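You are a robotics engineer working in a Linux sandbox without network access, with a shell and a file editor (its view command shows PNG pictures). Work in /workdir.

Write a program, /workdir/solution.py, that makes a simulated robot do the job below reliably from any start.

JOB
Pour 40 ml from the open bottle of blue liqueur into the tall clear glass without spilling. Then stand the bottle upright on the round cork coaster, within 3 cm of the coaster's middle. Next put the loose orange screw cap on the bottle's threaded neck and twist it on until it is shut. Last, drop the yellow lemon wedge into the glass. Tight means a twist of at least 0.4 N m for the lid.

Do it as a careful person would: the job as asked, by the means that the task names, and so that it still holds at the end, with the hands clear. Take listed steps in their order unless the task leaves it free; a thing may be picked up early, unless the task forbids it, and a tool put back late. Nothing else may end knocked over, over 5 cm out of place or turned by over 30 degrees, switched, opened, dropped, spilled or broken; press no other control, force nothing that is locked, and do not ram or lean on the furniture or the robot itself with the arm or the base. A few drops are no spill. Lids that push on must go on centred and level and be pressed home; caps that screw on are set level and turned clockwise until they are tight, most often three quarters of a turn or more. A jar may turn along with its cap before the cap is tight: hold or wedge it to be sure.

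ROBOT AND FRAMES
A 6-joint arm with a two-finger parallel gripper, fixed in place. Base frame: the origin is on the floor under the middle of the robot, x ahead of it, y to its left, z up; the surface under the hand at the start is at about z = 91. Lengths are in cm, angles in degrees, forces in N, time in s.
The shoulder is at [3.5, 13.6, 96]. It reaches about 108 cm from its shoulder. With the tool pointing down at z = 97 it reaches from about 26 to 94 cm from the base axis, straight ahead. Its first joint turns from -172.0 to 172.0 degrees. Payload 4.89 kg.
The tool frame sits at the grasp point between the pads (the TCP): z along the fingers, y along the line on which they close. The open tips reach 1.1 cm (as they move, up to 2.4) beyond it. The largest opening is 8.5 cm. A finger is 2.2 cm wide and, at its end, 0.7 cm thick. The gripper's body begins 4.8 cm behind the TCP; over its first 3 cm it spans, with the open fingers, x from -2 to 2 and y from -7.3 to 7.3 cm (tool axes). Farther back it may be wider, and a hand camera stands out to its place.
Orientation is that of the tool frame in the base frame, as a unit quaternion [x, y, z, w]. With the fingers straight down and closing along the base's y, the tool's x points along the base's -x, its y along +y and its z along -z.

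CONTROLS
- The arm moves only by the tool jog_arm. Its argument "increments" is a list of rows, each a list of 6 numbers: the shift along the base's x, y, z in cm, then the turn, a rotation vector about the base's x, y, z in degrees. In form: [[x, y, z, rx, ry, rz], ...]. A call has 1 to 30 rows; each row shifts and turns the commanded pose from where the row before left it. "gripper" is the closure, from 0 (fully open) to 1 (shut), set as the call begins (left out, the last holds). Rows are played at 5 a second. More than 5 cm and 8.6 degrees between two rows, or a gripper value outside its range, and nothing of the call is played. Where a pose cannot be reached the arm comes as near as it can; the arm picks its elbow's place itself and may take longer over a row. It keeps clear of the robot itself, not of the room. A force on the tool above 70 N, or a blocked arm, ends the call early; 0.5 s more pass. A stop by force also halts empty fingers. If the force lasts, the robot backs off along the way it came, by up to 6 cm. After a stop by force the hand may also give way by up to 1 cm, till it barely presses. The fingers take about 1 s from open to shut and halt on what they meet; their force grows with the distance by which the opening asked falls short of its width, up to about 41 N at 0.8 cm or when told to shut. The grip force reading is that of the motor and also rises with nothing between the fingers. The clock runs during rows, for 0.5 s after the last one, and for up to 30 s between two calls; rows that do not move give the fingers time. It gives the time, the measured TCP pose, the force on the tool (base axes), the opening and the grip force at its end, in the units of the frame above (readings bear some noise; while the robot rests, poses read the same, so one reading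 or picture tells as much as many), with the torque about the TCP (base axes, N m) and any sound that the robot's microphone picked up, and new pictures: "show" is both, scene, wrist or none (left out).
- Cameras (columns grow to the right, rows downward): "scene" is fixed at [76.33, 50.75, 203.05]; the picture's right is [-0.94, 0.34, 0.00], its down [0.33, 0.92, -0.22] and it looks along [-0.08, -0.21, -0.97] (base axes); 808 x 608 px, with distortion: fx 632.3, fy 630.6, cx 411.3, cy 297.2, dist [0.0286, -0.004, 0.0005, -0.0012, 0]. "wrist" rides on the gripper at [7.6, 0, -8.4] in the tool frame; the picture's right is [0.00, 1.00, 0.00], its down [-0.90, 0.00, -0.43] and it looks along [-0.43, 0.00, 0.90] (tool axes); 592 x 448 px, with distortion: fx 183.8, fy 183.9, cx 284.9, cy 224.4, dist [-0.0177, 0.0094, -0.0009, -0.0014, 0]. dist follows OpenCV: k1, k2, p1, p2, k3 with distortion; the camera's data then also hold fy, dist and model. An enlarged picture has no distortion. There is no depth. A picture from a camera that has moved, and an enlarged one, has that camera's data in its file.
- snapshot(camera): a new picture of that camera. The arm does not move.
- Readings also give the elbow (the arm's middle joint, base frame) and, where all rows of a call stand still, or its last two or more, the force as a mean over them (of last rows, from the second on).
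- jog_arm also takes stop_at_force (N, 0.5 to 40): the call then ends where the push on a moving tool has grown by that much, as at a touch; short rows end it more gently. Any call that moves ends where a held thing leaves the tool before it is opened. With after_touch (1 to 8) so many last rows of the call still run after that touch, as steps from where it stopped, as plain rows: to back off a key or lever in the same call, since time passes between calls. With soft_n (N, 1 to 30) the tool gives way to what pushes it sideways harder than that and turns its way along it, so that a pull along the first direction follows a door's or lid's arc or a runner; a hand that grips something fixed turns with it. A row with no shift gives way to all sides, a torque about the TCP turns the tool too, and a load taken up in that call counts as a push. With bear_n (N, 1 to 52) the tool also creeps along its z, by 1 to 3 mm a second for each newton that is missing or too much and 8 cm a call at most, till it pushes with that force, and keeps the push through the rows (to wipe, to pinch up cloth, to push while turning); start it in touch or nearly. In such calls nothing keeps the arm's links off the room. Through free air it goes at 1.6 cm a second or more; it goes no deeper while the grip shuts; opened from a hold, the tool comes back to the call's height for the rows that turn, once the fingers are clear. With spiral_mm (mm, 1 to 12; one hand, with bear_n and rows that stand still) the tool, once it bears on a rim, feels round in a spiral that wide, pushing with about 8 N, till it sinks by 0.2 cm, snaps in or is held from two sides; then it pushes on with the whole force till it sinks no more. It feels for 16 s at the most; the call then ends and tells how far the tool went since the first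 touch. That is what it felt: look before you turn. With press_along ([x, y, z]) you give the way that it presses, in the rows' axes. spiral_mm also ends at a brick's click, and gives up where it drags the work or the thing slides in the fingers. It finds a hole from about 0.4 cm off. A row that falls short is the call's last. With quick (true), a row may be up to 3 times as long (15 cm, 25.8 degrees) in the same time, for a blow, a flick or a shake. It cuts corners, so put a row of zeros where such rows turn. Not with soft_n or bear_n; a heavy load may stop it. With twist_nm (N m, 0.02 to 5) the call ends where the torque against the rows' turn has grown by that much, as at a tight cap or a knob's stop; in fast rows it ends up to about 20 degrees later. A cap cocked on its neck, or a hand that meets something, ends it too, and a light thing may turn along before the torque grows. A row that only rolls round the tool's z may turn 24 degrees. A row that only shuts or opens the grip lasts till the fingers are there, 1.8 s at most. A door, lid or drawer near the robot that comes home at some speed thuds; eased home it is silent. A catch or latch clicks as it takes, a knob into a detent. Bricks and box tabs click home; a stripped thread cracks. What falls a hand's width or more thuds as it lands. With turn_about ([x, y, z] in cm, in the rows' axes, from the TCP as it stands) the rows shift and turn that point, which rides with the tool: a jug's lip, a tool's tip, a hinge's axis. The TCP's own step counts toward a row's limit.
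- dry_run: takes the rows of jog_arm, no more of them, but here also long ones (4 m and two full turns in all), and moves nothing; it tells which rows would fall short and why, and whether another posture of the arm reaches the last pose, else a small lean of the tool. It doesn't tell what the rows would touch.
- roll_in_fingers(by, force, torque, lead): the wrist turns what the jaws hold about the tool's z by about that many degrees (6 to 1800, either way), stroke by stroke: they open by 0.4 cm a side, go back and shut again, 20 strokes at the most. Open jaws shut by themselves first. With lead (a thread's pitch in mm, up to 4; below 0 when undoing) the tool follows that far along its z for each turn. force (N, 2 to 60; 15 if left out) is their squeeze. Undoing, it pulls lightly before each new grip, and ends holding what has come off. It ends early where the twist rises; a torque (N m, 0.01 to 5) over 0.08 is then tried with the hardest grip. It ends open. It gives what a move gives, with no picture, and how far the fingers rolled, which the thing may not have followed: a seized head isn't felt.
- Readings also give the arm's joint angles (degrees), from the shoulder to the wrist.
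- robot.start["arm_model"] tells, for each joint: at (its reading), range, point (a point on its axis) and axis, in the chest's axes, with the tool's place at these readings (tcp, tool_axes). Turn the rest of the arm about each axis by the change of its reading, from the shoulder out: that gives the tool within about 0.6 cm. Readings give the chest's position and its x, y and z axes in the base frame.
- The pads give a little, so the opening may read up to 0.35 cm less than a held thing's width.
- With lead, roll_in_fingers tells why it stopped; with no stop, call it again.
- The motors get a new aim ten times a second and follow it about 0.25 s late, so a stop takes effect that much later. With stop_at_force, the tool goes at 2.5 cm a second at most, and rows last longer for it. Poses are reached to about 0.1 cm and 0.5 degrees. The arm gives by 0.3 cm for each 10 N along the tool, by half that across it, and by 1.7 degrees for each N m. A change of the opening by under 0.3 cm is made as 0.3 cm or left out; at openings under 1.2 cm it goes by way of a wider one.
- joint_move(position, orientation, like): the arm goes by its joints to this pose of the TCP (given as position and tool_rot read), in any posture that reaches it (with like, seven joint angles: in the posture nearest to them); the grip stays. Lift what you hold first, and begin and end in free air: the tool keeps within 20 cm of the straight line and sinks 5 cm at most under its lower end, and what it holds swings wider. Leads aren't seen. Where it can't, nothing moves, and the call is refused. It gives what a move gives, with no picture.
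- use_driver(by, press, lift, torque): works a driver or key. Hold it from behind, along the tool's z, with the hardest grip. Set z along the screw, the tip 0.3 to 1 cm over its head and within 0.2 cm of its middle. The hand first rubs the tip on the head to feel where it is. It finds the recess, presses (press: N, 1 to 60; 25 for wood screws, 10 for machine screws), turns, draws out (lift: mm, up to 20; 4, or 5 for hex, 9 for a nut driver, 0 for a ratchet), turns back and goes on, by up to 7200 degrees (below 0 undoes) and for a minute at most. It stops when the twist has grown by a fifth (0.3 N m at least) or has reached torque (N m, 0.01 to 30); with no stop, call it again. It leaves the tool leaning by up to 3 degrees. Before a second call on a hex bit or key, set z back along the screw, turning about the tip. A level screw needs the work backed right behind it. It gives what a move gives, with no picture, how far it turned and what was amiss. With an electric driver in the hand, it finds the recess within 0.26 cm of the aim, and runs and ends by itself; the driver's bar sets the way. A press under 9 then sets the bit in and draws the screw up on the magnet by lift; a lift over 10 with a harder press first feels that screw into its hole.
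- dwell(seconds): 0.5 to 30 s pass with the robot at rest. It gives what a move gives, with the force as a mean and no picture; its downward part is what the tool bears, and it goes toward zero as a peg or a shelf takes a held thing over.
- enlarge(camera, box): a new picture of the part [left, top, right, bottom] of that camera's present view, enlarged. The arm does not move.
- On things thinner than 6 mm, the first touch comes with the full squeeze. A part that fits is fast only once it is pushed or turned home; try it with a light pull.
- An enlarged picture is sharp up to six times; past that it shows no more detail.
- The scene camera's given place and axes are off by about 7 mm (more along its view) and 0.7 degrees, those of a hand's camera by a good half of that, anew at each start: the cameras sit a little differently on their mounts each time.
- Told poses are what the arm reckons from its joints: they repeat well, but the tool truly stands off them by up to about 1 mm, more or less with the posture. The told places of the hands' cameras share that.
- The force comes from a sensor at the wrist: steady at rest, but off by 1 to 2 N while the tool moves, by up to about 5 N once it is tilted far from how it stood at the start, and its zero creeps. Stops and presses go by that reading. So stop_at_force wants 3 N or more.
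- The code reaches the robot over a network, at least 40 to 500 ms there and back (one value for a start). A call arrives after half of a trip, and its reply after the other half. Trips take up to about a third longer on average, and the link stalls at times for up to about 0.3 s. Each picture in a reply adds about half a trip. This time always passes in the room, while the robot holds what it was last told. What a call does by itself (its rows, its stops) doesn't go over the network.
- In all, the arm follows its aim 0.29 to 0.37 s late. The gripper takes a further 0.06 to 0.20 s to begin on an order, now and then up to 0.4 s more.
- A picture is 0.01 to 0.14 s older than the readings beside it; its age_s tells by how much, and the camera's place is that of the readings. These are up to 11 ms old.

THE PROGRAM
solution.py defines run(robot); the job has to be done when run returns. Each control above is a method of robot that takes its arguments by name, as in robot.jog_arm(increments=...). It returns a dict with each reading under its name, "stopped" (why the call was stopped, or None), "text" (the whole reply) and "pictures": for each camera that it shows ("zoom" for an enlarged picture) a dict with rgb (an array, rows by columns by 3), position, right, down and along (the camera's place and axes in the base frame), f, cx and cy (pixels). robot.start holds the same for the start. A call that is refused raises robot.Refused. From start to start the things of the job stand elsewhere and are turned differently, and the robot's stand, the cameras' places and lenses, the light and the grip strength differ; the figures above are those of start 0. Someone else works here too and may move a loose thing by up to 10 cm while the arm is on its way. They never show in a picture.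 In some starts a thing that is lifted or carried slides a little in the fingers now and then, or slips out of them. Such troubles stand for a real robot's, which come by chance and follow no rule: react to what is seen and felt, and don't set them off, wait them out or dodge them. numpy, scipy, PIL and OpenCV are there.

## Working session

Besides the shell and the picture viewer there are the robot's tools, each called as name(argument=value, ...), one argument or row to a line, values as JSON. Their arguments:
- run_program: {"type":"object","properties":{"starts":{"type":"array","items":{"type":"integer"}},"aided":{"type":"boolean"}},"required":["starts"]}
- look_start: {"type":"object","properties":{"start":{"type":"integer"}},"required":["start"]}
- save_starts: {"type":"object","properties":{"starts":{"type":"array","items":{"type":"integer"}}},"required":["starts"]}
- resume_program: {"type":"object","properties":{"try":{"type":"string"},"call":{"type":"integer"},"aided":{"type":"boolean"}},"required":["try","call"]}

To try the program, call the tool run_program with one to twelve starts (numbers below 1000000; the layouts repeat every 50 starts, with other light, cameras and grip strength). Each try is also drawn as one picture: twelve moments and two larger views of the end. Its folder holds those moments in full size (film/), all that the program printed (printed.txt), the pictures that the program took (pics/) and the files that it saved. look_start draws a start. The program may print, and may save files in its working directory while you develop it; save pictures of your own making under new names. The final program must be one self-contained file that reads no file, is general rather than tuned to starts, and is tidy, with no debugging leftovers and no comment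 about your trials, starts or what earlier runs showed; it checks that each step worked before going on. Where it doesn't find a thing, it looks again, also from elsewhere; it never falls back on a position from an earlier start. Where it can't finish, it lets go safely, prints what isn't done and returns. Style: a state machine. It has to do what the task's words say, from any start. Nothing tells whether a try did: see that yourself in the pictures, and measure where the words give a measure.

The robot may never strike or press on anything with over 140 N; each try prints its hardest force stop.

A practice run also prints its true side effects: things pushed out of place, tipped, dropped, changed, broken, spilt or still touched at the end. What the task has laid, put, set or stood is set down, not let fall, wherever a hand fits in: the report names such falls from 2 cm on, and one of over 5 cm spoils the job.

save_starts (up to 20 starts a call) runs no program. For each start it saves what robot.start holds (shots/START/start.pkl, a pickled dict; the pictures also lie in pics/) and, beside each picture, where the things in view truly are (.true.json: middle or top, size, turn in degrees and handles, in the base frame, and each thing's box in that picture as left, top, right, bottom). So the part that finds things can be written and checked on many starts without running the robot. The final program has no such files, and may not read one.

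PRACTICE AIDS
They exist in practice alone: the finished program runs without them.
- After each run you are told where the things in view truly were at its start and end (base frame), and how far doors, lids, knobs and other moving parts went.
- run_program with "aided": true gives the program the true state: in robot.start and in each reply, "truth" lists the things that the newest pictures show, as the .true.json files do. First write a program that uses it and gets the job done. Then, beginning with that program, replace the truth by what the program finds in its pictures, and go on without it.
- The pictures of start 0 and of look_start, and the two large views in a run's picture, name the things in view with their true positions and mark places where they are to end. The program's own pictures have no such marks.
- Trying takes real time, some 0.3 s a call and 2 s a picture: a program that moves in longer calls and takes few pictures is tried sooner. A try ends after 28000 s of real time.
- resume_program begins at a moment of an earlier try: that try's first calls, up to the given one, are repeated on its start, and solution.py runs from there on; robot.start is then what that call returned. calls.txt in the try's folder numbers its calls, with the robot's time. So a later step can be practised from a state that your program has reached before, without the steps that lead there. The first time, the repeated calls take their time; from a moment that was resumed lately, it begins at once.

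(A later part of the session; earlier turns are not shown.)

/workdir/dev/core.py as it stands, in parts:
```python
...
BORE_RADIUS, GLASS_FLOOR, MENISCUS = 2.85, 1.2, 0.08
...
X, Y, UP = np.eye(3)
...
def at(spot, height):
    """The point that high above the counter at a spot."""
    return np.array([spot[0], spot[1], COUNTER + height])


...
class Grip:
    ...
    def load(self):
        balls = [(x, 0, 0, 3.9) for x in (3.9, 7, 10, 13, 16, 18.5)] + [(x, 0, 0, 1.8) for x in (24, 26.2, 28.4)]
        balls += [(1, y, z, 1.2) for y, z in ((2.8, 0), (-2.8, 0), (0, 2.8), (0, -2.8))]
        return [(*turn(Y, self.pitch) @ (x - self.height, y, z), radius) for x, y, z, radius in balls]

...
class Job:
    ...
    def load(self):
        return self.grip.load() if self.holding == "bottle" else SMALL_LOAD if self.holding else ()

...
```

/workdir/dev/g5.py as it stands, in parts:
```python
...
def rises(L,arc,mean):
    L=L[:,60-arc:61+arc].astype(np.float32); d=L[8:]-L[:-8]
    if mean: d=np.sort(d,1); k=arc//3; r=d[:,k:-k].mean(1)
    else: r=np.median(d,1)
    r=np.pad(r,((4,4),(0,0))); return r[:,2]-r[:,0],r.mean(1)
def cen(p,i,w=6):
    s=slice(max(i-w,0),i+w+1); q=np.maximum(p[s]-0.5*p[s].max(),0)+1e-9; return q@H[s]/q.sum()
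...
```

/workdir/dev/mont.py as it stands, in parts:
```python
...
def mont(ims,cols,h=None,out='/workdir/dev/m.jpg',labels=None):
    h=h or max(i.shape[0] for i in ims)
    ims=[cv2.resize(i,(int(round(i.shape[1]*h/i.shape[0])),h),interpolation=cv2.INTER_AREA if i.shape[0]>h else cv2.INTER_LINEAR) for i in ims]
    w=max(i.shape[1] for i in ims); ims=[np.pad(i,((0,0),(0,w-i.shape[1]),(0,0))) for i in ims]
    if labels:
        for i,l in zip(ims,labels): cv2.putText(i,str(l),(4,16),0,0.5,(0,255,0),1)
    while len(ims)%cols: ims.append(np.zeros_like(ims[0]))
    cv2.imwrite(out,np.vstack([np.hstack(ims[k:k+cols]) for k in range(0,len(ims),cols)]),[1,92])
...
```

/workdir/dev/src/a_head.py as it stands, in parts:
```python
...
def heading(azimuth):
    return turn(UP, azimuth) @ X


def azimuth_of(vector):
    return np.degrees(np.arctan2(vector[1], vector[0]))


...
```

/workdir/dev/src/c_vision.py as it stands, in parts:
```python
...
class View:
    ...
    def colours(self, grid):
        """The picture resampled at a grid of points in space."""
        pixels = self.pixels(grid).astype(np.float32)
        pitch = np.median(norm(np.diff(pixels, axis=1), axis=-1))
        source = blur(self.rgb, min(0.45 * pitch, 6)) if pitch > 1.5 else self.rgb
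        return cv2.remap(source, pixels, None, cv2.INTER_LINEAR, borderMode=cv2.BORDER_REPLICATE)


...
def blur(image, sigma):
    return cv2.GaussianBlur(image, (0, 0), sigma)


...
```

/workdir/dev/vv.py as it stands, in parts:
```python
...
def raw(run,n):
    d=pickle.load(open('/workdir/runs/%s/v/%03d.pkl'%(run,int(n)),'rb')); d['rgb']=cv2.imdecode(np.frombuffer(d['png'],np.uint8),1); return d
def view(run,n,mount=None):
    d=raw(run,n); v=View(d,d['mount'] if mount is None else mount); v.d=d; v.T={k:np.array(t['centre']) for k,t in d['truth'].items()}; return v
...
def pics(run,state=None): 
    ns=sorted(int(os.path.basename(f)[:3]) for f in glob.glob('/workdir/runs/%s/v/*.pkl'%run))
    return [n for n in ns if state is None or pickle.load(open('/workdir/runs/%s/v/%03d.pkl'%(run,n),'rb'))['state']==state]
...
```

```bash
cd /workdir/dev; sed -n 146,168p src/b_room.py; cat sim.py; cat wrapper.py; cat ed.py; cat q.sh l.sh
```

```text
        for middle in ((up + over) / 2, np.r_[up[:3], over[3] + sum(up[1:3] - over[1:3]), over[4:]],
                       np.r_[over[:3], up[3] + sum(over[1:3] - up[1:3]), up[4:]]):
            yield [start, raised(start, height, 0), middle, raised(goal, height, 0), goal]


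def explore(start, goal, free):
    """A way between two sets of joint angles, from random trees of `free` legs that grow from both ends."""
    chance, trees = np.random.default_rng(0), ([[start]], [[goal]])
    low, high = np.clip([np.minimum(start, goal) - 45, np.maximum(start, goal) + 45], *JOINT_RANGE)
    for side in (0, 1) * 2000:
        target = chance.uniform(low, high)
        branch = min(trees[side], key=lambda path: norm(path[-1] - target))
        node = branch[-1] + (target - branch[-1]) * min(chance.uniform(10, 60) / norm(target - branch[-1]), 1)
        wrist = (skeleton(node)[2][-1] - BASE) @ heading(node[0])
        if abs(node[4]) > IN_LINE and node[2] > 15 and wrist > 20 and free(branch[-1], node):
            other = min(trees[1 - side], key=lambda path: norm(path[-1] - node))
            trees[side].append([*branch, node])
            if free(node, other[-1]):
                rest, path = [*branch, node, *other[::-1]][::-1 if side else 1], [start]
                while len(rest) > 1:
                    rest = rest[max((k for k in range(2, len(rest)) if free(rest[0], rest[k])), default=1):]
                    path.append(rest[0])
                return path
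"""kinematic dry run of the whole state machine: python sim.py first last [shake]"""
import sys,json,glob,time,io,contextlib
from ck import *
from core import *
from multiprocessing import Pool
SH={'blue curacao bottle':'bottle','tall glass':'glass','coaster':'coaster','lemon wedge':'lemon','lid':'cap','lime wedge':'lime'}
class Refused(Exception): pass
class Dummy:
    def __getattr__(s,n): return s
    def __call__(s,*a,**k): return s
def one(arg):
    L,seed=arg; rng=np.random.default_rng(1000*L+seed)
    start=pickle.load(open('/workdir/shots/%d/start.pkl'%L,'rb')); start.pop('truth',None)
    class R: pass
    R.start=start; R.Refused=Refused
    job=Job(R); arm=job.arm; log=[]; W=dict(CACHE[L]['spots']); lw=[CACHE[L]['lw']]; job.room.edges=CACHE[L]['edges']; st={'gap':9,'past':0,'n':0,'t':0,'flips':0}
    if seed:
        while True:
            k=rng.choice(['bottle','glass','coaster','lemon','cap']); p=W[k]+rng.uniform(4,10)*heading(rng.uniform(0,360))[:2]
            if all(norm(p-v)>POSTS[k][0][0]+POSTS[n][0][0]+1 for n,v in W.items() if n!=k) and norm(p-BASE[:2])<100: break
        W[k]=p; log.append('moved %s %s'%(k,p))
    def jog(rows,gripper=None,turn_about=None,**o):
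        arm.stopped=False; st['n']+=1; arm.time+=0.2*len(rows)+0.8
        if gripper is not None:
            arm.gap=OPEN*(1-gripper)
            if arm.gap<1.4: arm.gap={'take_bottle':7.3,'take_cap':3.4,'take_lemon':1.8}[st['state']]
        if 'bear_n' in o and turn_about is not None and not st.get('sunk'): arm.place=arm.place-1.6*UP; st['sunk']=1
        for r in np.array(rows,float):
            T=turn(r[3:],1); place=arm.place+r[:3]
            if turn_about is not None: place=place+turn_about-T@turn_about; turn_about=T@turn_about
            axes=T@arm.axes; q=joints_for(place,axes,np.sign(arm.joints[4]))
            if q is None or abs(q-arm.joints).max()>45:
                if st['state']!='calibrate' or q is None: log.append('SHORT %s %s'%(st['state'],arm.joints.round())); return
            arm.place,arm.axes,arm.joints=place,axes,q
            skip={'take_bottle':['bottle'],'stand_bottle':['bottle','coaster'],'take_cap':['cap'],'set_cap':['bottle'],'tighten_cap':['bottle'],'take_lemon':['lemon'],'shift_lemon':['lemon'],'draw_coaster':['coaster']}.get(st['state'],[])
            if st['state'] in('dose','line_up','aim','drop_lemon'): skip=['glass']
            if st['state'] in('take_lemon','shift_lemon') and 'stood' in job.done: skip=['lemon']
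            g,past=job.room.clearance(q,arm.gap,job.load() if job.holding=='bottle' and arm.place[2]>job.grip.height+93 else (),skip)
            c,rad=job.room.balls(q,arm.gap,job.load()); c=c[0]
            for n in('glass','bottle'):
                if n in job.room.spots and n not in skip:
                    for pr,ph in POSTS[n]:
                        b,a=norm(c[:,:2]-W[n],axis=1)-pr,c[:,2]-COUNTER-ph; g=(np.where((a>0)&(b>0),np.hypot(a,b),np.maximum(a,b))-rad).min()
                        if g<st['gap'] and not(n=='bottle' and norm(place[:2]-W[n])<6 and st['state']=='take_lemon' and place[2]>120): st['gap'],st['where']=g,st['state']+':'+n
            st['past']=max(st['past'],past[0])
        if st['state']=='tighten_cap' and len(rows)==13: arm.torque=np.array([0,0,.6])
    def touch(shift,force,speed=0):
        jog([[*(shift*{5.5:3.4/5.5,3.5:0.3,1.3:0.45}.get(round(norm(shift),1),0.8)),0,0,0]]); return True
    def drive(q): arm.joints=q; arm.place,arm.axes,_=skeleton(q); st['flips']+=1
    arm.jog,arm.touch,arm.drive=jog,touch,drive
    def rest(s): arm.time+=s; arm.force=np.array([0,0,-10.5 if job.holding else 60 if st['state']=='tighten_cap' else 0])
    arm.rest=rest; arm.unload=lambda:None
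    for cam in(job.scene,job.hand): cam.snapshot=cam.close_up=Dummy()
    def find(view,name,spot,half):
        if name=='lemon': job.lengthwise=lw[0]
        return W[name].copy() if name in W and abs(W[name]-spot).max()<half+2 else None
    job.find=find; job.cap_edges=lambda v,s:np.array([s,s]); job.find_capped=lambda:W['bottle']
    core.find_neck=lambda v,s,b:np.array(s[:2]); core.fit_round=lambda v,s,*a:(s,None); core.find_collar=lambda *a:np.zeros(3)
    core.fit_hand_mount=lambda s,spot:(np.zeros(6),spot,0); core.fit_scene_mount=lambda *a:np.zeros(6); core.counter_edges=lambda *a:CACHE[L]['edges']
    core.gauge=lambda *a:job.poured+20; core.holds_wedge=lambda *a:True
    if hasattr(job,'gauge'): job.gauge=Dummy(); job.gauge.read=core.gauge
    note=job.note
    def noted(name,spot):
        if st['state'] in('stand_bottle','shift_lemon','give_up'):
            if name=='lemon': lw[0]=azimuth_of(arm.axes[:,1])+90
            W[name]=np.array(spot[:2])
        note(name,spot)
    job.note=noted; step=job.step; seq=[]
    def stepped(s):
        st['state']=s; seq.append(s); t=time.process_time()
        if s=='draw_coaster':
            try: P=plan_drawing(job.room)
            except Trouble: log.append('TROUBLE draw'); raise
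            d=P[1][0]-P[0][0]; g=W['coaster']+(d*(1-0.9/norm(d)))[:2]; log.append('lean %.0f'%np.degrees(np.arccos(min(1,-P[0][1][2,2])))); log.append('draw %.1f'%norm(g-W['coaster'])); W['coaster']=g
        if s=='aim' and 'grip' not in st: st['grip']=(job.grip.height,job.grip.pitch)
        try: return step(s)
        except Trouble as e: log.append('TROUBLE %s %s'%(s,e)); raise
        finally: st['t']=max(st['t'],time.process_time()-t)
    job.step=stepped
    with contextlib.redirect_stdout(io.StringIO()): job.run('survey')
    ok=len(job.done)==5; odd=not ok or any(l.startswith(('TR','SH')) for l in log) or st['gap']<0.3 or st['past']>8
    return ok,odd,'%d/%d %s grip%s gap %.1f %s past %.0f cpu %.0f %s%s'%(L,seed,'ok' if ok else 'FAIL',st.get('grip'),st['gap'],st.get('where'),st['past'],st['t'],'shift ' if 'shift_lemon' in seq else '','; '.join(list(dict.fromkeys(log))[:4]))
def layout(L):
    import t8; r,q,T=t8.room_of(L); return dict(spots=r.spots,lw=T['lemon wedge']['yaw'],edges=r.edges)
try: CACHE=pickle.load(open('/workdir/dev/layouts.pkl','rb'))
except FileNotFoundError: CACHE=[layout(L) for L in range(50)]; pickle.dump(CACHE,open('/workdir/dev/layouts.pkl','wb'))
if __name__=='__main__':
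    jobs=[(L,s) for L in eval(sys.argv[1]) for s in eval(sys.argv[2])] if sys.argv[2]!='-' else eval(sys.argv[1])
    with Pool() as p: res=p.map(one,jobs,1)
    for t in [t for ok,odd,t in sorted(res,key=lambda r:r[0]) if odd or len(sys.argv)>3][:25]: print(t[:200])
    print(sum(r[0] for r in res),'of',len(res))
import sys; sys.path.insert(0,'/workdir/dev')
import wrap
def run(robot): wrap.run(robot)
def sub(p,a,b,cnt=1):
    s=open(p).read(); assert a in s,(p,a); open(p,'w').write(s.replace(a,b) if cnt==0 else s.replace(a,b,cnt))
def cut(p,a,b,new):
    s=open(p).read(); i=s.index(a); j=s.index(b,i); open(p,'w').write(s[:i]+new+s[j:])
A,B,C,D,J=['/workdir/dev/src/%s.py'%n for n in ('a_head','b_room','c_vision','d_robot','e_job')]
# very short log: only what needs attention
for d in $(ls -d /workdir/runs/${1}_*); do echo "== ${d##*/}: $(grep '^STATE' $d/log.txt | awk '{print $2}' | grep -v line_up | uniq -c | awk '{printf "%s%s ",$2,($1>1?"x"$1:"")}' | sed 's/survey calibrate //; s/take_bottle aim dose/pour/; s/stand_bottle take_cap set_cap tighten_cap/CAP/; s/take_lemon drop_lemon/LEMON/')"
echo "   ml: $(grep DOSE $d/log.txt | awk '{printf "%s ",$5}') $(grep twists $d/log.txt | sed 's/.*twists//; s/ 0\.0[0-9]*//g; s/-0\.0[0-9]*//g; s/  */ /g; s/\(\.[0-9][0-9]\)[0-9]*/\1/g' | tr '\n' ' ') $(grep '> yellow' $d/log.txt | cut -c6-17 | tr '\n' ' ')"
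grep -E "TROUBLE|MOVED|> moved|SLID|> search|REFUSED|Error|None|hardest.*STOP|force on the tool passe" $d/log.txt | grep -v "search coaster\|SLID lemon \[ *-1[0-9]" | sed 's/^ *> //; s/  */ /g' | cut -c1-130 | head -${N:-12}; done
# compact log of a run (default: newest)
d=${1:+/workdir/runs/$(echo $1 | sed 's/_/_start/')}; d=${d:-$(ls -d /workdir/runs/* | tail -1)}
sed 's/jog_a/j/; s/STOP stopped in row \([0-9]*\):[^|]*/STOP\1 /; s/turn_about.*press_along[^}]*//; s/stop_at_force/saf/; s/ {camera:\(.\)[a-z]*}/ \1/' $d/log.txt | cut -c1-${W:-200}
```

```bash
cd /workdir/dev; cat wrap.py; cat ck.py; cat g5.py | head -70; ls; df -h /workdir | tail -1; nproc
```

```text
"""dev harness: logs every call with the truth, checkpoints the job's state"""
import sys,os,pickle,json,time,traceback,importlib.util
import numpy as np
np.set_printoptions(precision=2,suppress=True,linewidth=220)
SH={'blue curacao bottle':'bottle','tall glass':'glass','coaster':'coaster','lemon wedge':'lemon','lid':'cap','lime wedge':'lime'}
def log(*a):
    with open('log.txt','a') as f: f.write(' '.join(str(x) for x in a)+'\n')
class Proxy:
    def __init__(s,robot,n=0):
        s._r=robot; s.start=robot.start; s.Refused=robot.Refused; s.n=n; s.T={}; s.shown={}; s.pics=0; s.see(robot.start)
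    def see(s,r):
        out=''
        for t in r.get('truth') or []:
            if t['name'] not in SH: continue
            k=SH[t['name']]; s.T[k]=t; v=np.r_[t['centre'],t['yaw'],t['tilt']]; o=s.shown.get(k)
            if o is None or abs(v-o)[:3].max()>0.25 or abs(v-o)[3:].max()>2:
                s.shown[k]=v; out+=' |%s %s y%g t%g'%(k,','.join('%.1f'%x for x in v[:3]),v[3],v[4])
        return out
    def slide(s,r):
        job=s.__dict__.get('job'); T={SH[t['name']]:t for t in r.get('truth') or [] if t['name'] in SH}
        if not job: return
        last=s.__dict__.setdefault('last',{}); h=job.holding
        for k,t in T.items():
            c=np.array(t['centre'])
            if k!=h and k in last and not(k=='cap' and c[2]>110) and np.linalg.norm(c-last[k])>1.0 and k!=s.__dict__.get('was'): log('   > MOVED',k,last[k],c,'tilt',t['tilt'],'hand',r.get('position'))
            last[k]=c
            if k==s.__dict__.get('was') and k!=h: s.was=None
        if h: s.was=h
        if h in T and 'tool_rot' in r:
            from scipy.spatial.transform import Rotation
            v=(np.array(T[h]['centre'])-r['position'])@Rotation.from_quat(r['tool_rot']).as_matrix(); o=s.__dict__.get('rel')
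            if o is None or np.linalg.norm(v-o)>0.3: log('   > HELD' if o is None else '   > SLID',h,v,'tilt',T[h]['tilt'],'call',s.n); s.rel=v
        elif not h: s.rel=None
    def __getattr__(s,name):
        if name.startswith('_'): raise AttributeError(name)
        f=getattr(s._r,name)
        def call(**k):
            try: r=f(**k)
            except Exception as e: log('  REFUSED',name,str(e)[:200]); raise
            s.n+=1; o={a:(round(b,2) if isinstance(b,float) else b) for a,b in k.items() if a not in('increments','position','orientation','like','box')}
            line='  #%d %s%s%s'%(s.n,name[:5],len(k['increments']) if 'increments' in k else '',' '+str(o).replace("'",'').replace(' ','') if o else '')
            if 'position' in r and name!='snapshot': line+=(' t%.1f p%s F%s T%s g%s'%(r['time'],r['position'],r.get('mean force',r['ft_force']),r['wrist_torque'],r['finger_gap'])).replace(', ',',')
            if r.get('stopped'): line+=' STOP '+r['stopped'][:50]
            std=('time','position','tool_rot','ft_force','wrist_torque','finger_gap','grasp_force','joint angles','elbow','chest','mean force','joints allow')
            ex=[l[:160] for l in r['text'].split('\n') if l and l!=r.get('stopped') and not l.startswith(std)] if not r.get('pictures') else []
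            for c,p in (r.get('pictures') or {}).items():
                import cv2
                os.makedirs('v',exist_ok=True); d={a:b for a,b in p.items() if a!='rgb'}; d['png']=cv2.imencode('.png',p['rgb'])[1].tobytes(); d['truth']=dict(s.T,**{SH[t['name']]:t for t in r.get('truth') or [] if t['name'] in SH}); d['state']=getattr(s,'state',None)
                job=getattr(s,'job',None)
                if job: d['mount']=(job.hand if k.get('camera')=='wrist' else job.scene).mount.copy(); d['tool']=(job.arm.place,job.arm.axes); d['spots']=dict(job.room.spots)
                pickle.dump(d,open('v/%03d.pkl'%s.n,'wb'))
            log(line,*ex,s.see(r)); s.slide(r)
            return r
        return call
def run(robot,resume=None,stop=None,hook=None):
    spec=importlib.util.spec_from_file_location('core','/workdir/dev/core.py'); core=importlib.util.module_from_spec(spec); sys.modules['core']=core; spec.loader.exec_module(core)
    P=Proxy(robot); core.dbg=lambda *a: log('   >',*a); core.TRUE=P.T
    if resume:
        class U(pickle.Unpickler):
            def persistent_load(s,i): return P
        P.n,name,job=U(open('/workdir/runs/%s/ck_%s.pkl'%resume,'rb')).load(); job.arm.robot=P
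    else: job,name=core.Job(P),'survey'
    P.job=job
    if hook: hook(core,job,P)
    step=core.Job.step
    def stepped(self,name):
        class K(pickle.Pickler):
            def persistent_id(s,o): return 1 if o is P else None
        K(open('ck_%d.pkl'%P.n,'wb')).dump((P.n,name,self)); log('STATE',name,'call',P.n); P.state=name
        if name==stop or P.n>330: return None
        return step(self,name)
    core.Job.step=stepped
    try: job.run(name)
    except Exception: log(traceback.format_exc()); print('CRASH',traceback.format_exc()[-200:])
import sys,pickle,importlib.util,numpy as np
np.set_printoptions(precision=1,suppress=True,linewidth=200)
spec=importlib.util.spec_from_file_location('core','/workdir/dev/core.py'); core=importlib.util.module_from_spec(spec); sys.modules['core']=core; spec.loader.exec_module(core)
core.dbg=lambda *a:None; core.TRUE={}
def load(run,n):
    class U(pickle.Unpickler):
        def persistent_load(s,i): return None
    return U(open('/workdir/runs/%s/ck_%s.pkl'%(run.replace('_','_start'),n),'rb')).load()[2]
import pickle,numpy as np,cv2
from scipy.optimize import least_squares
from scipy.ndimage import maximum_filter1d,gaussian_filter1d as G
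from core import outflow
R=pickle.load(open('gauge.pkl','rb')); H=np.arange(0.2,5.6,0.02); K=np.pi*2.85**2
def rises(L,arc,mean):
    L=L[:,60-arc:61+arc].astype(np.float32); d=L[8:]-L[:-8]
    if mean: d=np.sort(d,1); k=arc//3; r=d[:,k:-k].mean(1)
    else: r=np.median(d,1)
    r=np.pad(r,((4,4),(0,0))); return r[:,2]-r[:,0],r.mean(1)
def cen(p,i,w=6):
    s=slice(max(i-w,0),i+w+1); q=np.maximum(p[s]-0.5*p[s].max(),0)+1e-9; return q@H[s]/q.sum()
def est(P,arc=35,mean=0,c=0,farw=0,lightw=0):
    (b,l),(fb,_)=rises(P[0],arc,mean),rises(P[1],arc,mean)
    floor=np.clip(b,0,.12)*(abs(H-1.2)<.6); far=maximum_filter1d(np.clip(-fb,0,.2),9); surf=far+np.clip(-l,0,.2)
    sc=(floor[:,None]+surf)*(H>H[:,None]+.1); lo,hi=np.unravel_index(sc.argmax(),sc.shape)
    if far[hi]<0.03: return None
    if not c: return H[lo],H[hi],0
    return cen(b+lightw*l,lo),(1-farw)*cen(-l,hi)+farw*cen(-fb,hi,9),cen(-fb,hi,9)-cen(-l,hi)
def score(pool=0,**k):
    res=[];shift=[];dd=[]
    for run,D in R:
        E=[est(d[3],**k) for d in D]; lows=[]; V=[]
        for e,d in zip(E,D):
            if e is None: V.append(d[2]); continue
            if e[1]-e[0]>0.4: lows.append(e[0]); dd.append(e[2])
            lo=e[0] if not lows else (1-pool)*e[0]+pool*np.mean(lows); V.append(max(K*(e[1]-lo-.08),3.5))
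        V=np.array(V); v0=np.r_[0,V[:-1]]; t,s=np.array([d[:2] for d in D]).T; ok=v0>8; shift.append(V[-1]-D[-1][2])
        if ok.sum()<3: continue
        f=lambda b:((outflow(t-b-v0/46,s)*1.07-(V-v0))/(1+.05*abs(V-v0)))[ok]
        res+=list(least_squares(f,[t[-1]-1.4],loss='soft_l1').fun)
    res=np.array(res); print(pool,k,'rms %.2f mad %.2f shift %.1f+-%.1f far-near %.2f+-%.2f'%(res.std(),np.median(abs(res)),np.mean(shift),np.std(shift),np.mean(dd),np.std(dd)))
if __name__=='__main__':
  for k in({},dict(pool=1),dict(c=1),dict(c=1,pool=1),dict(c=1,mean=1),dict(c=1,mean=1,arc=45),dict(c=1,mean=1,farw=.5),dict(c=1,mean=1,farw=1),dict(c=1,mean=1,farw=.5,pool=.5),dict(c=1,mean=1,farw=.5,pool=1),dict(c=1,mean=1,farw=.5,lightw=.5),dict(c=1,mean=1,arc=45,farw=.5,pool=.5)): score(**k)
__pycache__
a.txt
b.txt
build.sh
ck.py
core.py
d1.py
d2.py
d3.py
d4.py
ed.py
g1.py
g2.py
g3.py
g4.py
g5.py
gauge.pkl
l.sh
layouts.pkl
lib.py
low.pkl
m.jpg
mont.py
o.jpg
p1.py
paths.pkl
paths0.pkl
paths25.pkl
q.sh
s.sh
s1.py
s2.py
sheet.py
sheet0.jpg
sheet1.jpg
sheet2.jpg
sheet3.jpg
sheet4.jpg
sim.py
src
t1.py
t10.py
t11.py
t12.py
t13.py
t14.py
t15.py
t2.py
t3.py
t4.py
t4.txt
t5.py
t6.py
t7.py
t8.py
t9.py
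tab.py
vis.py
vv.py
wrap.py
wrapper.py
/dev/vda        252G   16G   66G  20% /
2
```

```bash
cd /workdir/dev; W=190 sh l.sh 054_122 | head -60
```

```text
STATE survey call 0
STATE calibrate call 0
  #1 j16 t6.0 p[73.29,26.81,111.98] F[-0.6,0.0,0.0] T[0.0,-0.08,-0.03] g8.52  |cap 60.8,11.3,92.2 y-135 t0 |lime 93.6,8.5,91.9 y-135 t0
  #2 enlar w 
  #3 j9 t9.1 p[80.6,27.74,98.01] F[0.2,-0.8,-0.6] T[0.11,0.03,-0.03] g8.52 
  #4 enlar w 
  #5 j9 t12.1 p[80.56,27.75,98.02] F[0.0,-0.5,0.0] T[0.07,0.0,-0.03] g8.52 
  #6 j4 t13.8 p[80.56,27.75,98.02] F[0.3,-0.3,0.2] T[0.05,0.03,-0.03] g8.52 
  #7 enlar w 
  #8 j9 t16.8 p[73.23,26.77,111.97] F[0.0,-0.4,-0.6] T[0.05,0.01,-0.02] g8.52 
  #9 enlar w 
   > mount [-0.25 -0.33 -0.53 -0.14 -0.01 -0.12] [82.01 28.88] 0.019820332030809684 [81.9, 28.9, 91.3]
   > search coaster
  #10 j11 t20.4 p[63.46,4.55,131.03] F[-0.1,0.0,-1.1] T[0.0,-0.01,-0.01] g8.52 
  #11 enlar s 
   > found coaster [83.18 28.21] [81.9, 28.9, 91.3]
STATE draw_coaster call 11
  #12 j3 {gripper:0.53} t23.9 p[63.48,4.57,131.01] F[0.07,-0.19,-0.79] T[0.02,0.01,-0.01] g4.04 
  #13 j15 t27.9 p[87.54,30.99,97.69] F[-0.5,-0.8,-0.3] T[0.13,-0.09,0.01] g4.04 
  #14 j4 t29.6 p[87.55,30.96,95.17] F[-0.5,0.0,0.3] T[0.0,-0.03,-0.03] g4.04  |coaster 78.7,33.8,91.3 y-173 t0
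   > MOVED coaster [81.9 28.9 91.3] [78.7 33.8 91.3] tilt 0 hand [87.55, 30.96, 95.17]
  #15 j5 {saf:8} t31.5 p[87.55,30.98,93.64] F[-0.5,-0.7,0.2] T[0.1,-0.04,-0.01] g4.04 
  #16 j17 {saf:10} t35.8 p[82.53,29.12,93.68] F[-0.7,-0.4,-0.4] T[0.08,-0.12,-0.04] g4.04  |coaster 77.0,34.3,91.3 y-179 t0
   > MOVED coaster [78.7 33.8 91.3] [77.  34.3 91.3] tilt 0 hand [82.53, 29.12, 93.68]
  #17 j8 t38.3 p[87.51,31.01,97.65] F[-0.6,-0.6,-0.5] T[0.1,-0.13,-0.03] g4.04 
   > search coaster
  #18 j14 t42.2 p[78.35,3.65,131.01] F[0.5,-0.3,-0.2] T[0.07,0.06,-0.01] g4.04 
  #19 enlar s 
   > found coaster [77.04 34.21] [77.0, 34.3, 91.3]
   > drawn [77.04 34.21] [77.0, 34.3, 91.3]
STATE draw_coaster call 19
  #20 j3 {gripper:0.53} t44.9 p[78.37,3.66,131.0] F[0.34,-0.18,-0.61] T[0.07,0.01,0.0] g4.04 
  #21 j14 t48.8 p[82.34,36.73,97.71] F[-0.4,-0.8,-0.5] T[0.12,-0.08,-0.01] g4.04 
  #22 j4 t50.5 p[82.41,36.83,95.16] F[-0.8,-0.6,0.0] T[0.09,-0.11,-0.01] g4.04 
  #23 j5 {saf:8} t52.4 p[82.29,36.75,93.69] F[-0.4,0.2,-0.2] T[-0.02,-0.06,-0.05] g4.04 
  #24 j13 {saf:10} t55.9 p[79.09,35.11,93.73] F[-0.5,-0.6,-0.1] T[0.1,-0.09,-0.03] g4.04  |coaster 74.6,33.1,91.3 y-178 t0
   > MOVED coaster [77.  34.3 91.3] [74.6 33.1 91.3] tilt 0 hand [79.09, 35.11, 93.73]
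  #25 j7 t58.2 p[82.28,36.77,97.67] F[-0.7,-0.7,-0.2] T[0.1,-0.11,-0.02] g4.04 
   > search coaster
  #26 j14 t62.1 p[75.3,9.54,130.99] F[-0.2,-0.5,0.7] T[0.05,0.02,0.01] g4.04 
  #27 enlar s 
   > found coaster [74.62 32.88] [74.6, 33.1, 91.3]
   > drawn [74.62 32.88] [74.6, 33.1, 91.3]
STATE take_bottle call 27
  #28 j3 {gripper:0.0} t65.4 p[75.31,9.56,130.98] F[-0.32,-0.39,0.67] T[0.07,0.0,0.01] g8.52 
  #29 j17 t70.2 p[42.89,50.62,144.63] F[-0.2,-1.7,-4.4] T[0.62,0.21,-0.18] g8.52 
  #30 joint t71.8 p[46.09,52.01,154.55] F[0.5,-2.4,-4.1] T[0.48,0.14,-0.12] g8.52 
  #31 j28 t78.3 p[35.97,32.14,120.04] F[1.2,-1.7,0.9] T[-0.01,0.16,0.16] g8.52 
  #32 snaps s 
  #33 enlar w 
   > collar [43.45 32.73] [43.3, 32.7, 105.9]
  #34 j9 t81.8 p[36.0,32.62,103.01] F[0.7,-1.4,1.1] T[0.01,0.15,0.11] g8.52 
  #35 dwell {seconds:0.5} t83.0 p[36.0,32.61,103.01] F[1.01,-1.15,1.12] T[0.02,0.17,0.11] g8.52 
  #36 snaps s 
  #37 j10 t86.3 p[43.37,32.75,102.96] F[1.1,-1.1,0.6] T[0.02,0.09,0.06] g8.52 
  #38 dwell {seconds:0.5} t87.5 p[43.36,32.75,102.96] F[1.03,-1.1,0.66] T[0.01,0.07,0.09] g8.52 
  #39 snaps s 
  #40 j3 {gripper:1.0} t90.0 p[43.36,32.74,102.96] F[1.06,-1.12,0.77] T[0.0,0.13,0.17] g7.32 
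  #41 j7 t92.3 p[43.36,32.75,106.94] F[1.0,-1.7,-10.9] T[0.0,-0.01,0.14] g7.32  |bottle 43.4,32.7,109.9 y64 t0
   > HELD bottle [2.96 0.05 0.05] tilt 0 call 41
```

```bash
cd /workdir/runs/054_start122; ls | grep -v "^ck_" ; cat printed.txt | tail -5; for f in *.txt; do echo $f $(wc -l < $f); done; grep -n "coaster" log.txt | cut -c1-220 | tail -8; cd ..; grep -l draw_coaster */log.txt | tail -20
```

```text
calls.txt
film
film.png
log.txt
pics
printed.txt
solution.py
v
take_lemon: the fingers came down on something
take_lemon: the arm was held up
take_lemon: the fingers came down on something
take_lemon: the lemon is nowhere to be seen
Not done: drop the lemon wedge into the glass
calls.txt 328
log.txt 469
printed.txt 9
140:   > coaster [74.72 32.83] [74.6, 33.1, 91.3]
193:  #125 jog_a13 t284.5 p[74.2,32.27,116.86] F[-0.3,-0.7,58.9] T[-0.13,0.28,0.34] g8.47  |bottle 74.0,32.2,106.5 y93 t0 |coaster 74.5,32.9,91.3 y180 t0 |cap 74.0,32.2,120.5 y-11 t0
195:  #127 jog_a13 t291.4 p[74.17,32.19,116.84] F[-2.2,-1.9,58.0] T[-0.13,0.24,0.45] g8.47  |bottle 73.9,32.2,106.5 y77 t0 |coaster 74.5,32.9,91.3 y177 t0 |cap 73.9,32.2,120.5 y-36 t0
197:  #129 jog_a13 t298.4 p[73.92,31.96,116.83] F[-2.9,-2.4,60.4] T[-0.11,0.22,0.43] g8.47  |bottle 73.7,32.0,106.5 y51 t0 |coaster 74.5,32.9,91.3 y174 t0 |cap 73.7,32.0,120.5 y-61 t0
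207:  #136 jog_a20 t312.5 p[80.67,26.55,123.57] F[-0.6,-0.7,0.2] T[0.1,-0.09,-0.02] g4.49 heard: thud  |bottle 94.2,30.8,94.7 y-121 t90 |coaster 74.2,32.9,91.3 y172 t0 |lemon 99.5,25.1,91.9 y126 t0 |cap 106.2,23.6,94.7 y
279:  #180 jog_a9 {stop_at_force:8} t398.8 p[98.54,25.03,97.28] F[-0.5,-0.6,0.5] T[0.08,-0.05,-0.02] g6.28 STOP stopped in row 6: the force on the tool changed by  |coaster 73.7,32.6,91.3 y169 t0 |cap 104.3,20.8,94.5 y-1
291:  #188 jog_a9 {stop_at_force:8} t408.9 p[98.38,25.35,97.24] F[-0.6,-0.5,0.2] T[0.1,-0.07,-0.01] g6.28 STOP stopped in row 6: the force on the tool changed by  |bottle 92.0,27.6,94.6 y-117 t90 |coaster 73.3,32.4,91.3 
346:  #229 jog_a3 {gripper:0.84} t469.8 p[99.84,24.39,94.36] F[-0.54,1.31,2.89] T[0.07,-0.01,-0.12] g3.36  |bottle 91.1,25.8,94.6 y-100 t90 |coaster 72.5,32.2,91.3 y161 t0 |cap 104.9,23.4,94.5 y-100 t90
043_start128/log.txt
044_start122/log.txt
046_start122/log.txt
054_start122/log.txt
```

```bash
cd /workdir/dev; cat g4.py; cat vv.py; grep -h "gauge\|DOSE\|line up" ../runs/054_start129/log.txt | cut -c1-150 | head -24; python vv.py 4 420 054_129:$(grep -B1 "> gauge" ../runs/054_start129/log.txt | grep -o "#[0-9]*" | tr -d '#' | head -8 | paste -sd,)
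```

```text
import glob,re,pickle
from vv import *
R=[]; heights=np.arange(0.2,5.6,0.02)
for f in sorted(glob.glob('../runs/04[2-6]_*/log.txt')+glob.glob('../runs/05[1-9]_*/log.txt')):
    run=f.split('/')[2]; D=[]
    for l in open(f):
        m=re.match(r'  #(\d+) enlar',l)
        if m: n=int(m.group(1))
        if '> DOSE' in l:
            t,s,v=map(float,l.split()[2:5]); V=view(run,n); spot=V.d['spots']['glass']; P=[]
            for side in(1,-1):
                wall=np.array([heading(azimuth_of(side*(V.place[:2]-spot))+off) for off in range(-60,61)])
                P.append(np.log(blur(V.colours(at(spot,0)+BORE_RADIUS*wall+heights[:,None,None]*UP),1.0)+8))
            D.append((t,s,v,np.array(P,np.float16)))
    if len(D)>3: R.append((run,D))
pickle.dump(R,open('gauge.pkl','wb')); print(len(R))
import sys,pickle,glob,os; sys.path.insert(0,'/workdir/dev')
from core import *; from mont import mont
np.set_printoptions(precision=2,suppress=True,linewidth=200)
def raw(run,n):
    d=pickle.load(open('/workdir/runs/%s/v/%03d.pkl'%(run,int(n)),'rb')); d['rgb']=cv2.imdecode(np.frombuffer(d['png'],np.uint8),1); return d
def view(run,n,mount=None):
    d=raw(run,n); v=View(d,d['mount'] if mount is None else mount); v.d=d; v.T={k:np.array(t['centre']) for k,t in d['truth'].items()}; return v
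def bgr(v): return np.ascontiguousarray(v.rgb[:,:,::-1].clip(0,255).astype(np.uint8))
def dots(im,v,P,col=(0,255,0),r=1):
    for u in v.pixels(np.atleast_2d(P)): cv2.circle(im,tuple(int(round(x*16)) for x in u),r*16,col,-1,cv2.LINE_AA,4)
    return im
def circle(spot,r,h,n=40): a=np.arange(n)*2*np.pi/n; return at(spot,h)+r*np.c_[np.cos(a),np.sin(a),0*a]
def pics(run,state=None): 
    ns=sorted(int(os.path.basename(f)[:3]) for f in glob.glob('/workdir/runs/%s/v/*.pkl'%run))
    return [n for n in ns if state is None or pickle.load(open('/workdir/runs/%s/v/%03d.pkl'%(run,n),'rb'))['state']==state]
if __name__=='__main__':
    ims=[];lab=[]
    for a in sys.argv[3:]:
        run,ns=a.split(':'); run=run.replace('_','_start')
        for n in ns.split(','): ims.append(raw(run,n)['rgb'][:,:,::-1].copy()); lab.append(a.split(':')[0]+':'+n)
    mont(ims,int(sys.argv[1]),int(sys.argv[2]),labels=lab)
   > line up [94.13 32.21] [94.6, 32.0, 98.5] [ 0.2   0.   -0.44]
   > gauge 0.76 1.54 floor 0.004 far 0.062 light -0.015
   > DOSE 84.84 3.10 18.3 past 1.13 wanted 13.0 predicted 11.8 got 18.3
   > line up [94.14 32.21] [94.6, 32.0, 98.5] [ 0.08  0.   -0.02]
   > gauge 0.86 1.56 floor 0.002 far 0.059 light -0.013
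   > DOSE 84.71 2.90 16.6 past 1.03 wanted 11.0 predicted 9.7 got -1.6
   > line up [94.15 32.21] [94.6, 32.0, 98.5] [-0.04 -0.    0.06]
   > gauge 0.66 1.58 floor 0.003 far 0.098 light -0.012
   > DOSE 85.53 2.30 22.5 past 1.24 wanted 11.8 predicted 10.4 got 5.9
   > line up [94.14 32.22] [94.6, 32.0, 98.5] [ 0.01  0.   -0.01]
   > gauge 1.80 1.94 floor 0.030 far 0.056 light -0.097
   > DOSE 85.19 3.50 3.5 past 0.63 wanted 9.0 predicted 5.7 got -19.0
   > line up [94.14 32.22] [94.6, 32.0, 98.5] [ 0.05 -0.   -0.08]
   > gauge 1.74 2.06 floor 0.063 far 0.133 light -0.132
   > DOSE 85.58 3.30 5.0 past 1.10 wanted 13.0 predicted 11.9 got 1.5
   > line up [94.15 32.21] [94.6, 32.0, 98.5] [0.01 0.   0.03]
   > gauge 1.74 2.40 floor 0.065 far 0.138 light -0.142
   > DOSE 86.45 3.30 14.9 past 1.10 wanted 13.0 predicted 11.8 got 9.9
```

View /workdir/dev/m.jpg

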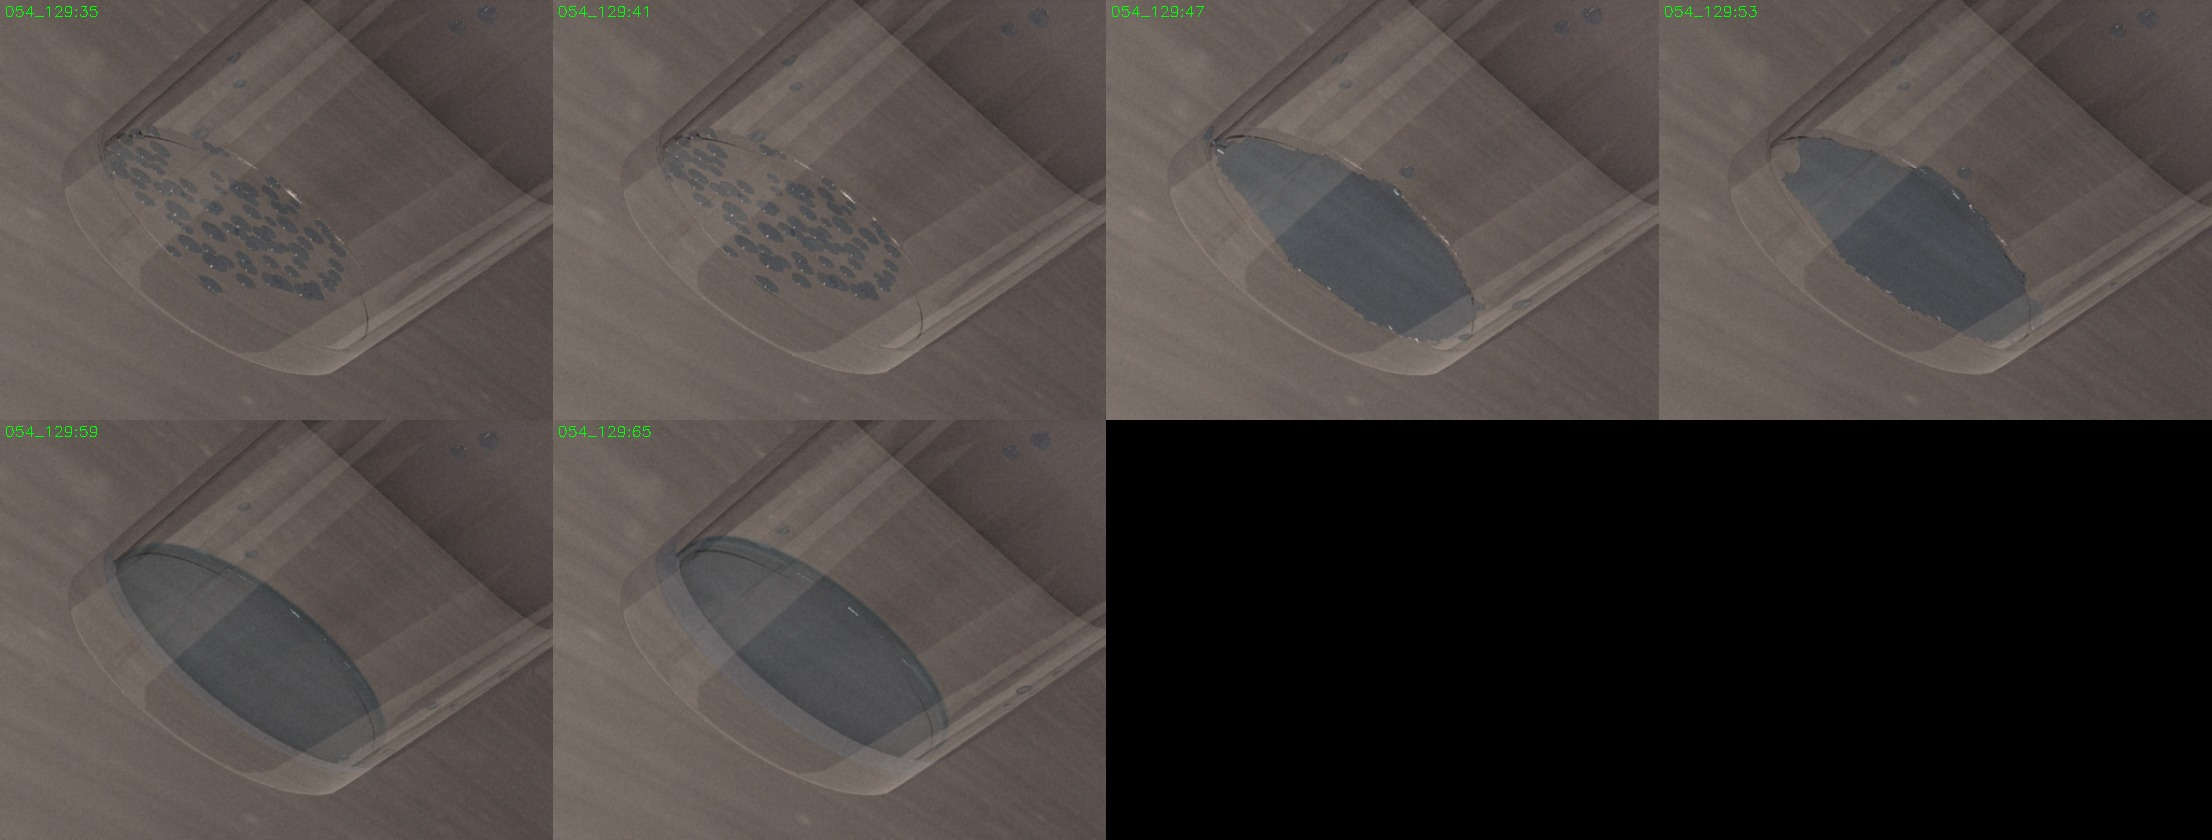

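```bash
cd /workdir/dev; cat > g6.py <<'E'
import glob,re,pickle
from vv import *
R=[]; heights=np.arange(0.2,5.6,0.02)
for f in sorted(glob.glob('../runs/04[2-6]_*/log.txt')+glob.glob('../runs/05[1-9]_*/log.txt')):
    run=f.split('/')[2]; D=[]
    for l in open(f):
        m=re.match(r'  #(\d+) enlar',l)
        if m: n=int(m.group(1))
        if '> DOSE' in l:
            t,s,v=map(float,l.split()[2:5]); V=view(run,n); spot=V.T['glass'][:2]; P=[]
            for side in(1,-1):
                wall=np.array([heading(azimuth_of(side*(V.place[:2]-spot))+off) for off in range(-60,61)])
                P.append(np.log(blur(V.colours(at(spot,0)+BORE_RADIUS*wall+heights[:,None,None]*UP),1.0)+8))
            D.append((t,s,v,np.array(P,np.float16),n,norm(spot-V.d['spots']['glass'])))
    if D: R.append((run,D))
pickle.dump(R,open('gauge_true.pkl','wb')); print(len(R))
E
python g6.py
cat > g7.py <<'E'
from g5 import *
R=pickle.load(open('gauge_true.pkl','rb'))
for run,D in R:
    o=[]
    for d in D:
        (b,l),(fb,_)=rises(d[3][0],35,1),rises(d[3][1],35,1)
        floor=np.clip(b,0,.12)*(abs(H-1.2)<.6); far=maximum_filter1d(np.clip(-fb,0,.2),9); surf=far+np.clip(-l,0,.2)
        sc=(floor[:,None]+surf)*(H>H[:,None]+.1); lo,hi=np.unravel_index(sc.argmax(),sc.shape)
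        o.append((cen(b,lo),floor[lo],far[hi],-l[hi],cen(-l,hi),cen(-fb,hi,9)))
    o=np.array(o); g=o[(o[:,2]>.03)&(o[:,4]-o[:,0]>.5)&(o[:,1]>0.01)]
    if len(g): print(run[:3]+run[9:],'off %.2f floor %.2f+-%.2f  str %.3f..%.3f far %.3f light %.3f far-near %.2f'%(D[-1][5],g[:,0].mean(),g[:,0].std(),g[:,1].min(),g[:,1].max(),g[:,2].min(),g[:,3].min(),(g[:,5]-g[:,4]).mean()))
E
python g7.py
```

```text
40
042107 off 0.26 floor 1.21+-0.01  str 0.071..0.075 far 0.153 light 0.134 far-near 0.02
042117 off 0.11 floor 1.18+-0.02  str 0.068..0.071 far 0.129 light 0.204 far-near -0.02
042122 off 0.23 floor 1.33+-0.02  str 0.046..0.050 far 0.084 light 0.172 far-near -0.01
042128 off 0.24 floor 1.25+-0.02  str 0.064..0.066 far 0.152 light 0.213 far-near 0.01
042131 off 0.11 floor 1.15+-0.03  str 0.046..0.052 far 0.138 light 0.136 far-near 0.01
042148 off 0.48 floor 1.14+-0.02  str 0.044..0.049 far 0.113 light 0.111 far-near 0.01
043128 off 0.24 floor 1.23+-0.01  str 0.063..0.066 far 0.152 light 0.211 far-near 0.02
044107 off 0.22 floor 1.23+-0.01  str 0.069..0.075 far 0.151 light 0.131 far-near 0.02
044122 off 0.24 floor 1.34+-0.01  str 0.046..0.050 far 0.086 light 0.171 far-near -0.02
044131 off 0.08 floor 1.08+-0.01  str 0.050..0.053 far 0.147 light 0.142 far-near 0.00
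045100 off 0.22 floor 1.06+-0.02  str 0.091..0.094 far 0.171 light 0.202 far-near 0.02
045101 off 0.27 floor 1.23+-0.02  str 0.041..0.044 far 0.085 light 0.046 far-near -0.01
045102 off 0.22 floor 0.99+-0.02  str 0.064..0.067 far 0.138 light 0.186 far-near 0.02
045103 off 0.10 floor 0.89+-0.02  str 0.092..0.094 far 0.172 light 0.178 far-near 0.03
045105 off 0.53 floor 1.29+-0.01  str 0.095..0.100 far 0.124 light 0.085 far-near 0.01
045106 off 0.15 floor 1.35+-0.01  str 0.073..0.078 far 0.141 light 0.182 far-near 0.04
045110 off 0.62 floor 1.25+-0.02  str 0.076..0.078 far 0.161 light 0.170 far-near 0.01
046100 off 0.29 floor 1.15+-0.02  str 0.078..0.081 far 0.150 light 0.204 far-near 0.02
046102 off 0.20 floor 1.02+-0.00  str 0.064..0.066 far 0.132 light 0.184 far-near 0.01
046111 off 0.37 floor 1.34+-0.01  str 0.098..0.100 far 0.166 light 0.195 far-near 0.00
046112 off 0.29 floor 1.19+-0.01  str 0.061..0.065 far 0.111 light 0.092 far-near 0.00
046113 off 0.11 floor 1.08+-0.01  str 0.073..0.076 far 0.143 light 0.195 far-near 0.05
046114 off 0.06 floor 1.15+-0.02  str 0.055..0.063 far 0.110 light 0.111 far-near 0.03
046115 off 0.35 floor 1.21+-0.01  str 0.054..0.059 far 0.148 light 0.140 far-near 0.01
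046122 off 0.21 floor 1.32+-0.01  str 0.053..0.056 far 0.097 light 0.185 far-near -0.02
051112 off 0.28 floor 1.20+-0.01  str 0.062..0.065 far 0.118 light 0.099 far-near 0.00
051113 off 0.11 floor 1.07+-0.01  str 0.071..0.073 far 0.143 light 0.201 far-near 0.06
051116 off 0.07 floor 1.36+-0.01  str 0.084..0.086 far 0.164 light 0.169 far-near -0.01
051119 off 0.23 floor 1.11+-0.02  str 0.037..0.041 far 0.108 light 0.080 far-near 0.02
051121 off 0.26 floor 1.26+-0.02  str 0.090..0.094 far 0.179 light 0.213 far-near 0.02
051123 off 0.32 floor 1.30+-0.02  str 0.070..0.072 far 0.151 light 0.203 far-near -0.01
051124 off 0.23 floor 1.27+-0.02  str 0.062..0.066 far 0.145 light 0.144 far-near -0.00
054120 off 0.20 floor 0.71+-0.00  str 0.079..0.080 far 0.163 light 0.190 far-near 0.05
054122 off 0.23 floor 1.34+-0.01  str 0.047..0.051 far 0.086 light 0.168 far-near -0.02
054125 off 0.38 floor 1.16+-0.01  str 0.077..0.081 far 0.142 light 0.127 far-near -0.00
054126 off 0.49 floor 1.07+-0.02  str 0.081..0.089 far 0.153 light 0.209 far-near 0.03
054127 off 0.20 floor 1.27+-0.01  str 0.074..0.075 far 0.143 light 0.111 far-near 0.01
054129 off 0.50 floor 1.48+-0.00  str 0.081..0.081 far 0.141 light 0.202 far-near 0.01
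054130 off 0.26 floor 1.39+-0.00  str 0.089..0.089 far 0.200 light 0.156 far-near -0.01
054132 off 0.14 floor 1.15+-0.02  str 0.083..0.085 far 0.154 light 0.155 far-near -0.01
```

```bash
cd /workdir/dev; grep -B7 "> weight" ../runs/054_start130/log.txt | cut -c1-170; for f in ../runs/04[2-6]_*/log.txt ../runs/05[1-9]_*/log.txt; do w=$(grep -m1 "> weight" $f | awk '{printf "%.1f",$3}'); [ -n "$w" ] && echo "$(echo $f | cut -c9-20) $w $(grep DOSE $f | awk '{t=$3;v=$5;p=$7; if(v>8 && !d){printf "brim %.1f", t-(v/46)-((v-l)/(3.8*$4))^(2/3)*0.93+(v-l)/92; d=1}; l=v} END {printf " n=%d", NR}')"; done | sort -k2 -n | awk '!s[substr($1,10)]++' | column -c 160
```

```text
  #21 jog_a10 t42.2 p[70.44,53.9,102.98] F[-3.5,-0.4,0.7] T[-0.05,0.04,-0.17] g8.53 
  #22 dwell {seconds:0.5} t43.5 p[70.42,53.92,102.98] F[-3.32,-0.58,0.43] T[-0.05,0.04,-0.15] g8.53 
  #23 snaps {camera:scene} 
  #24 jog_a3 {gripper:1.0} t46.3 p[70.4,53.94,102.98] F[-4.66,0.18,0.85] T[-0.07,0.09,-0.21] g7.31 
  #25 jog_a7 t48.6 p[70.53,53.94,106.96] F[-3.3,-0.5,-9.1] T[-0.12,0.11,-0.15] g7.31  |bottle 70.4,53.9,109.9 y128 t0
   > HELD bottle [ 2.94 -0.03 -0.12] tilt 0 call 25
  #26 dwell {seconds:0.5} t50.0 p[70.53,53.94,106.93] F[-3.38,-0.36,-9.27] T[-0.1,0.09,-0.15] g7.31 
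   > weight 9.7bash: column: command not found
```

```bash
cd /workdir/dev; for f in ../runs/04[2-6]_*/log.txt ../runs/05[1-9]_*/log.txt; do w=$(grep -m1 "> weight" $f | awk '{printf "%.1f",$3}'); [ -n "$w" ] && echo "$(echo $f | cut -c18-20) $w $(grep DOSE $f | awk '{t=$3;v=$5;p=$7; if(v>8 && !d){printf "%.1f", t-(v/46)-((v-l)/(3.8*$4))^(2/3)*0.93+(v-l)/92; d=1}; l=v} END {printf " n=%d;", NR}')"; done | sort -k2 -n | awk '!s[$1]++' | tr '\n' ' '; python - <<'E'
import sys; sys.path.insert(0,'.')
from vv import *
ims=[]
for run in ('054_start130','054_start129','054_start126','054_start127'):
    n=pics(run,'take_bottle')[1]; ims.append(raw(run,n)['rgb'][:,:,::-1].copy())
    n=pics(run,'line_up')[0]; ims.append(raw(run,n)['rgb'][:,:,::-1].copy())
mont(ims,4,400)
E
```

```text
113 9.0 85.8 n=5; 105 9.3 85.5 n=5; 126 9.3 84.5 n=6; 116 9.4 85.9 n=7; 115 9.5 85.5 n=5; 131 9.5 85.8 n=7; 148 9.5 85.5 n=5; 100 9.7 85.1 n=6; 130 9.7 82.5 n=1; 125 9.8 84.8 n=6; 121 9.9 84.8 n=6; 110 10.0 83.6 n=5; 111 10.0 83.6 n=6; 129 10.0 83.4 n=6; 101 10.1 84.8 n=12; 106 10.1 84.4 n=10; 127 10.2 85.5 n=8; 128 10.2 84.7 n=6; 112 10.3 83.9 n=6; 132 10.3 84.3 n=7; 103 10.4 83.7 n=7; 120 10.5 84.2 n=4; 123 10.5 82.7 n=6; 124 10.6 84.0 n=7; 107 10.8 82.7 n=6; 117 10.8 83.1 n=7; 102 10.9 81.7 n=8; 114 10.9 83.1 n=8; 122 11.1 82.7 n=5; 119 11.2 85.1 n=10; 
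```

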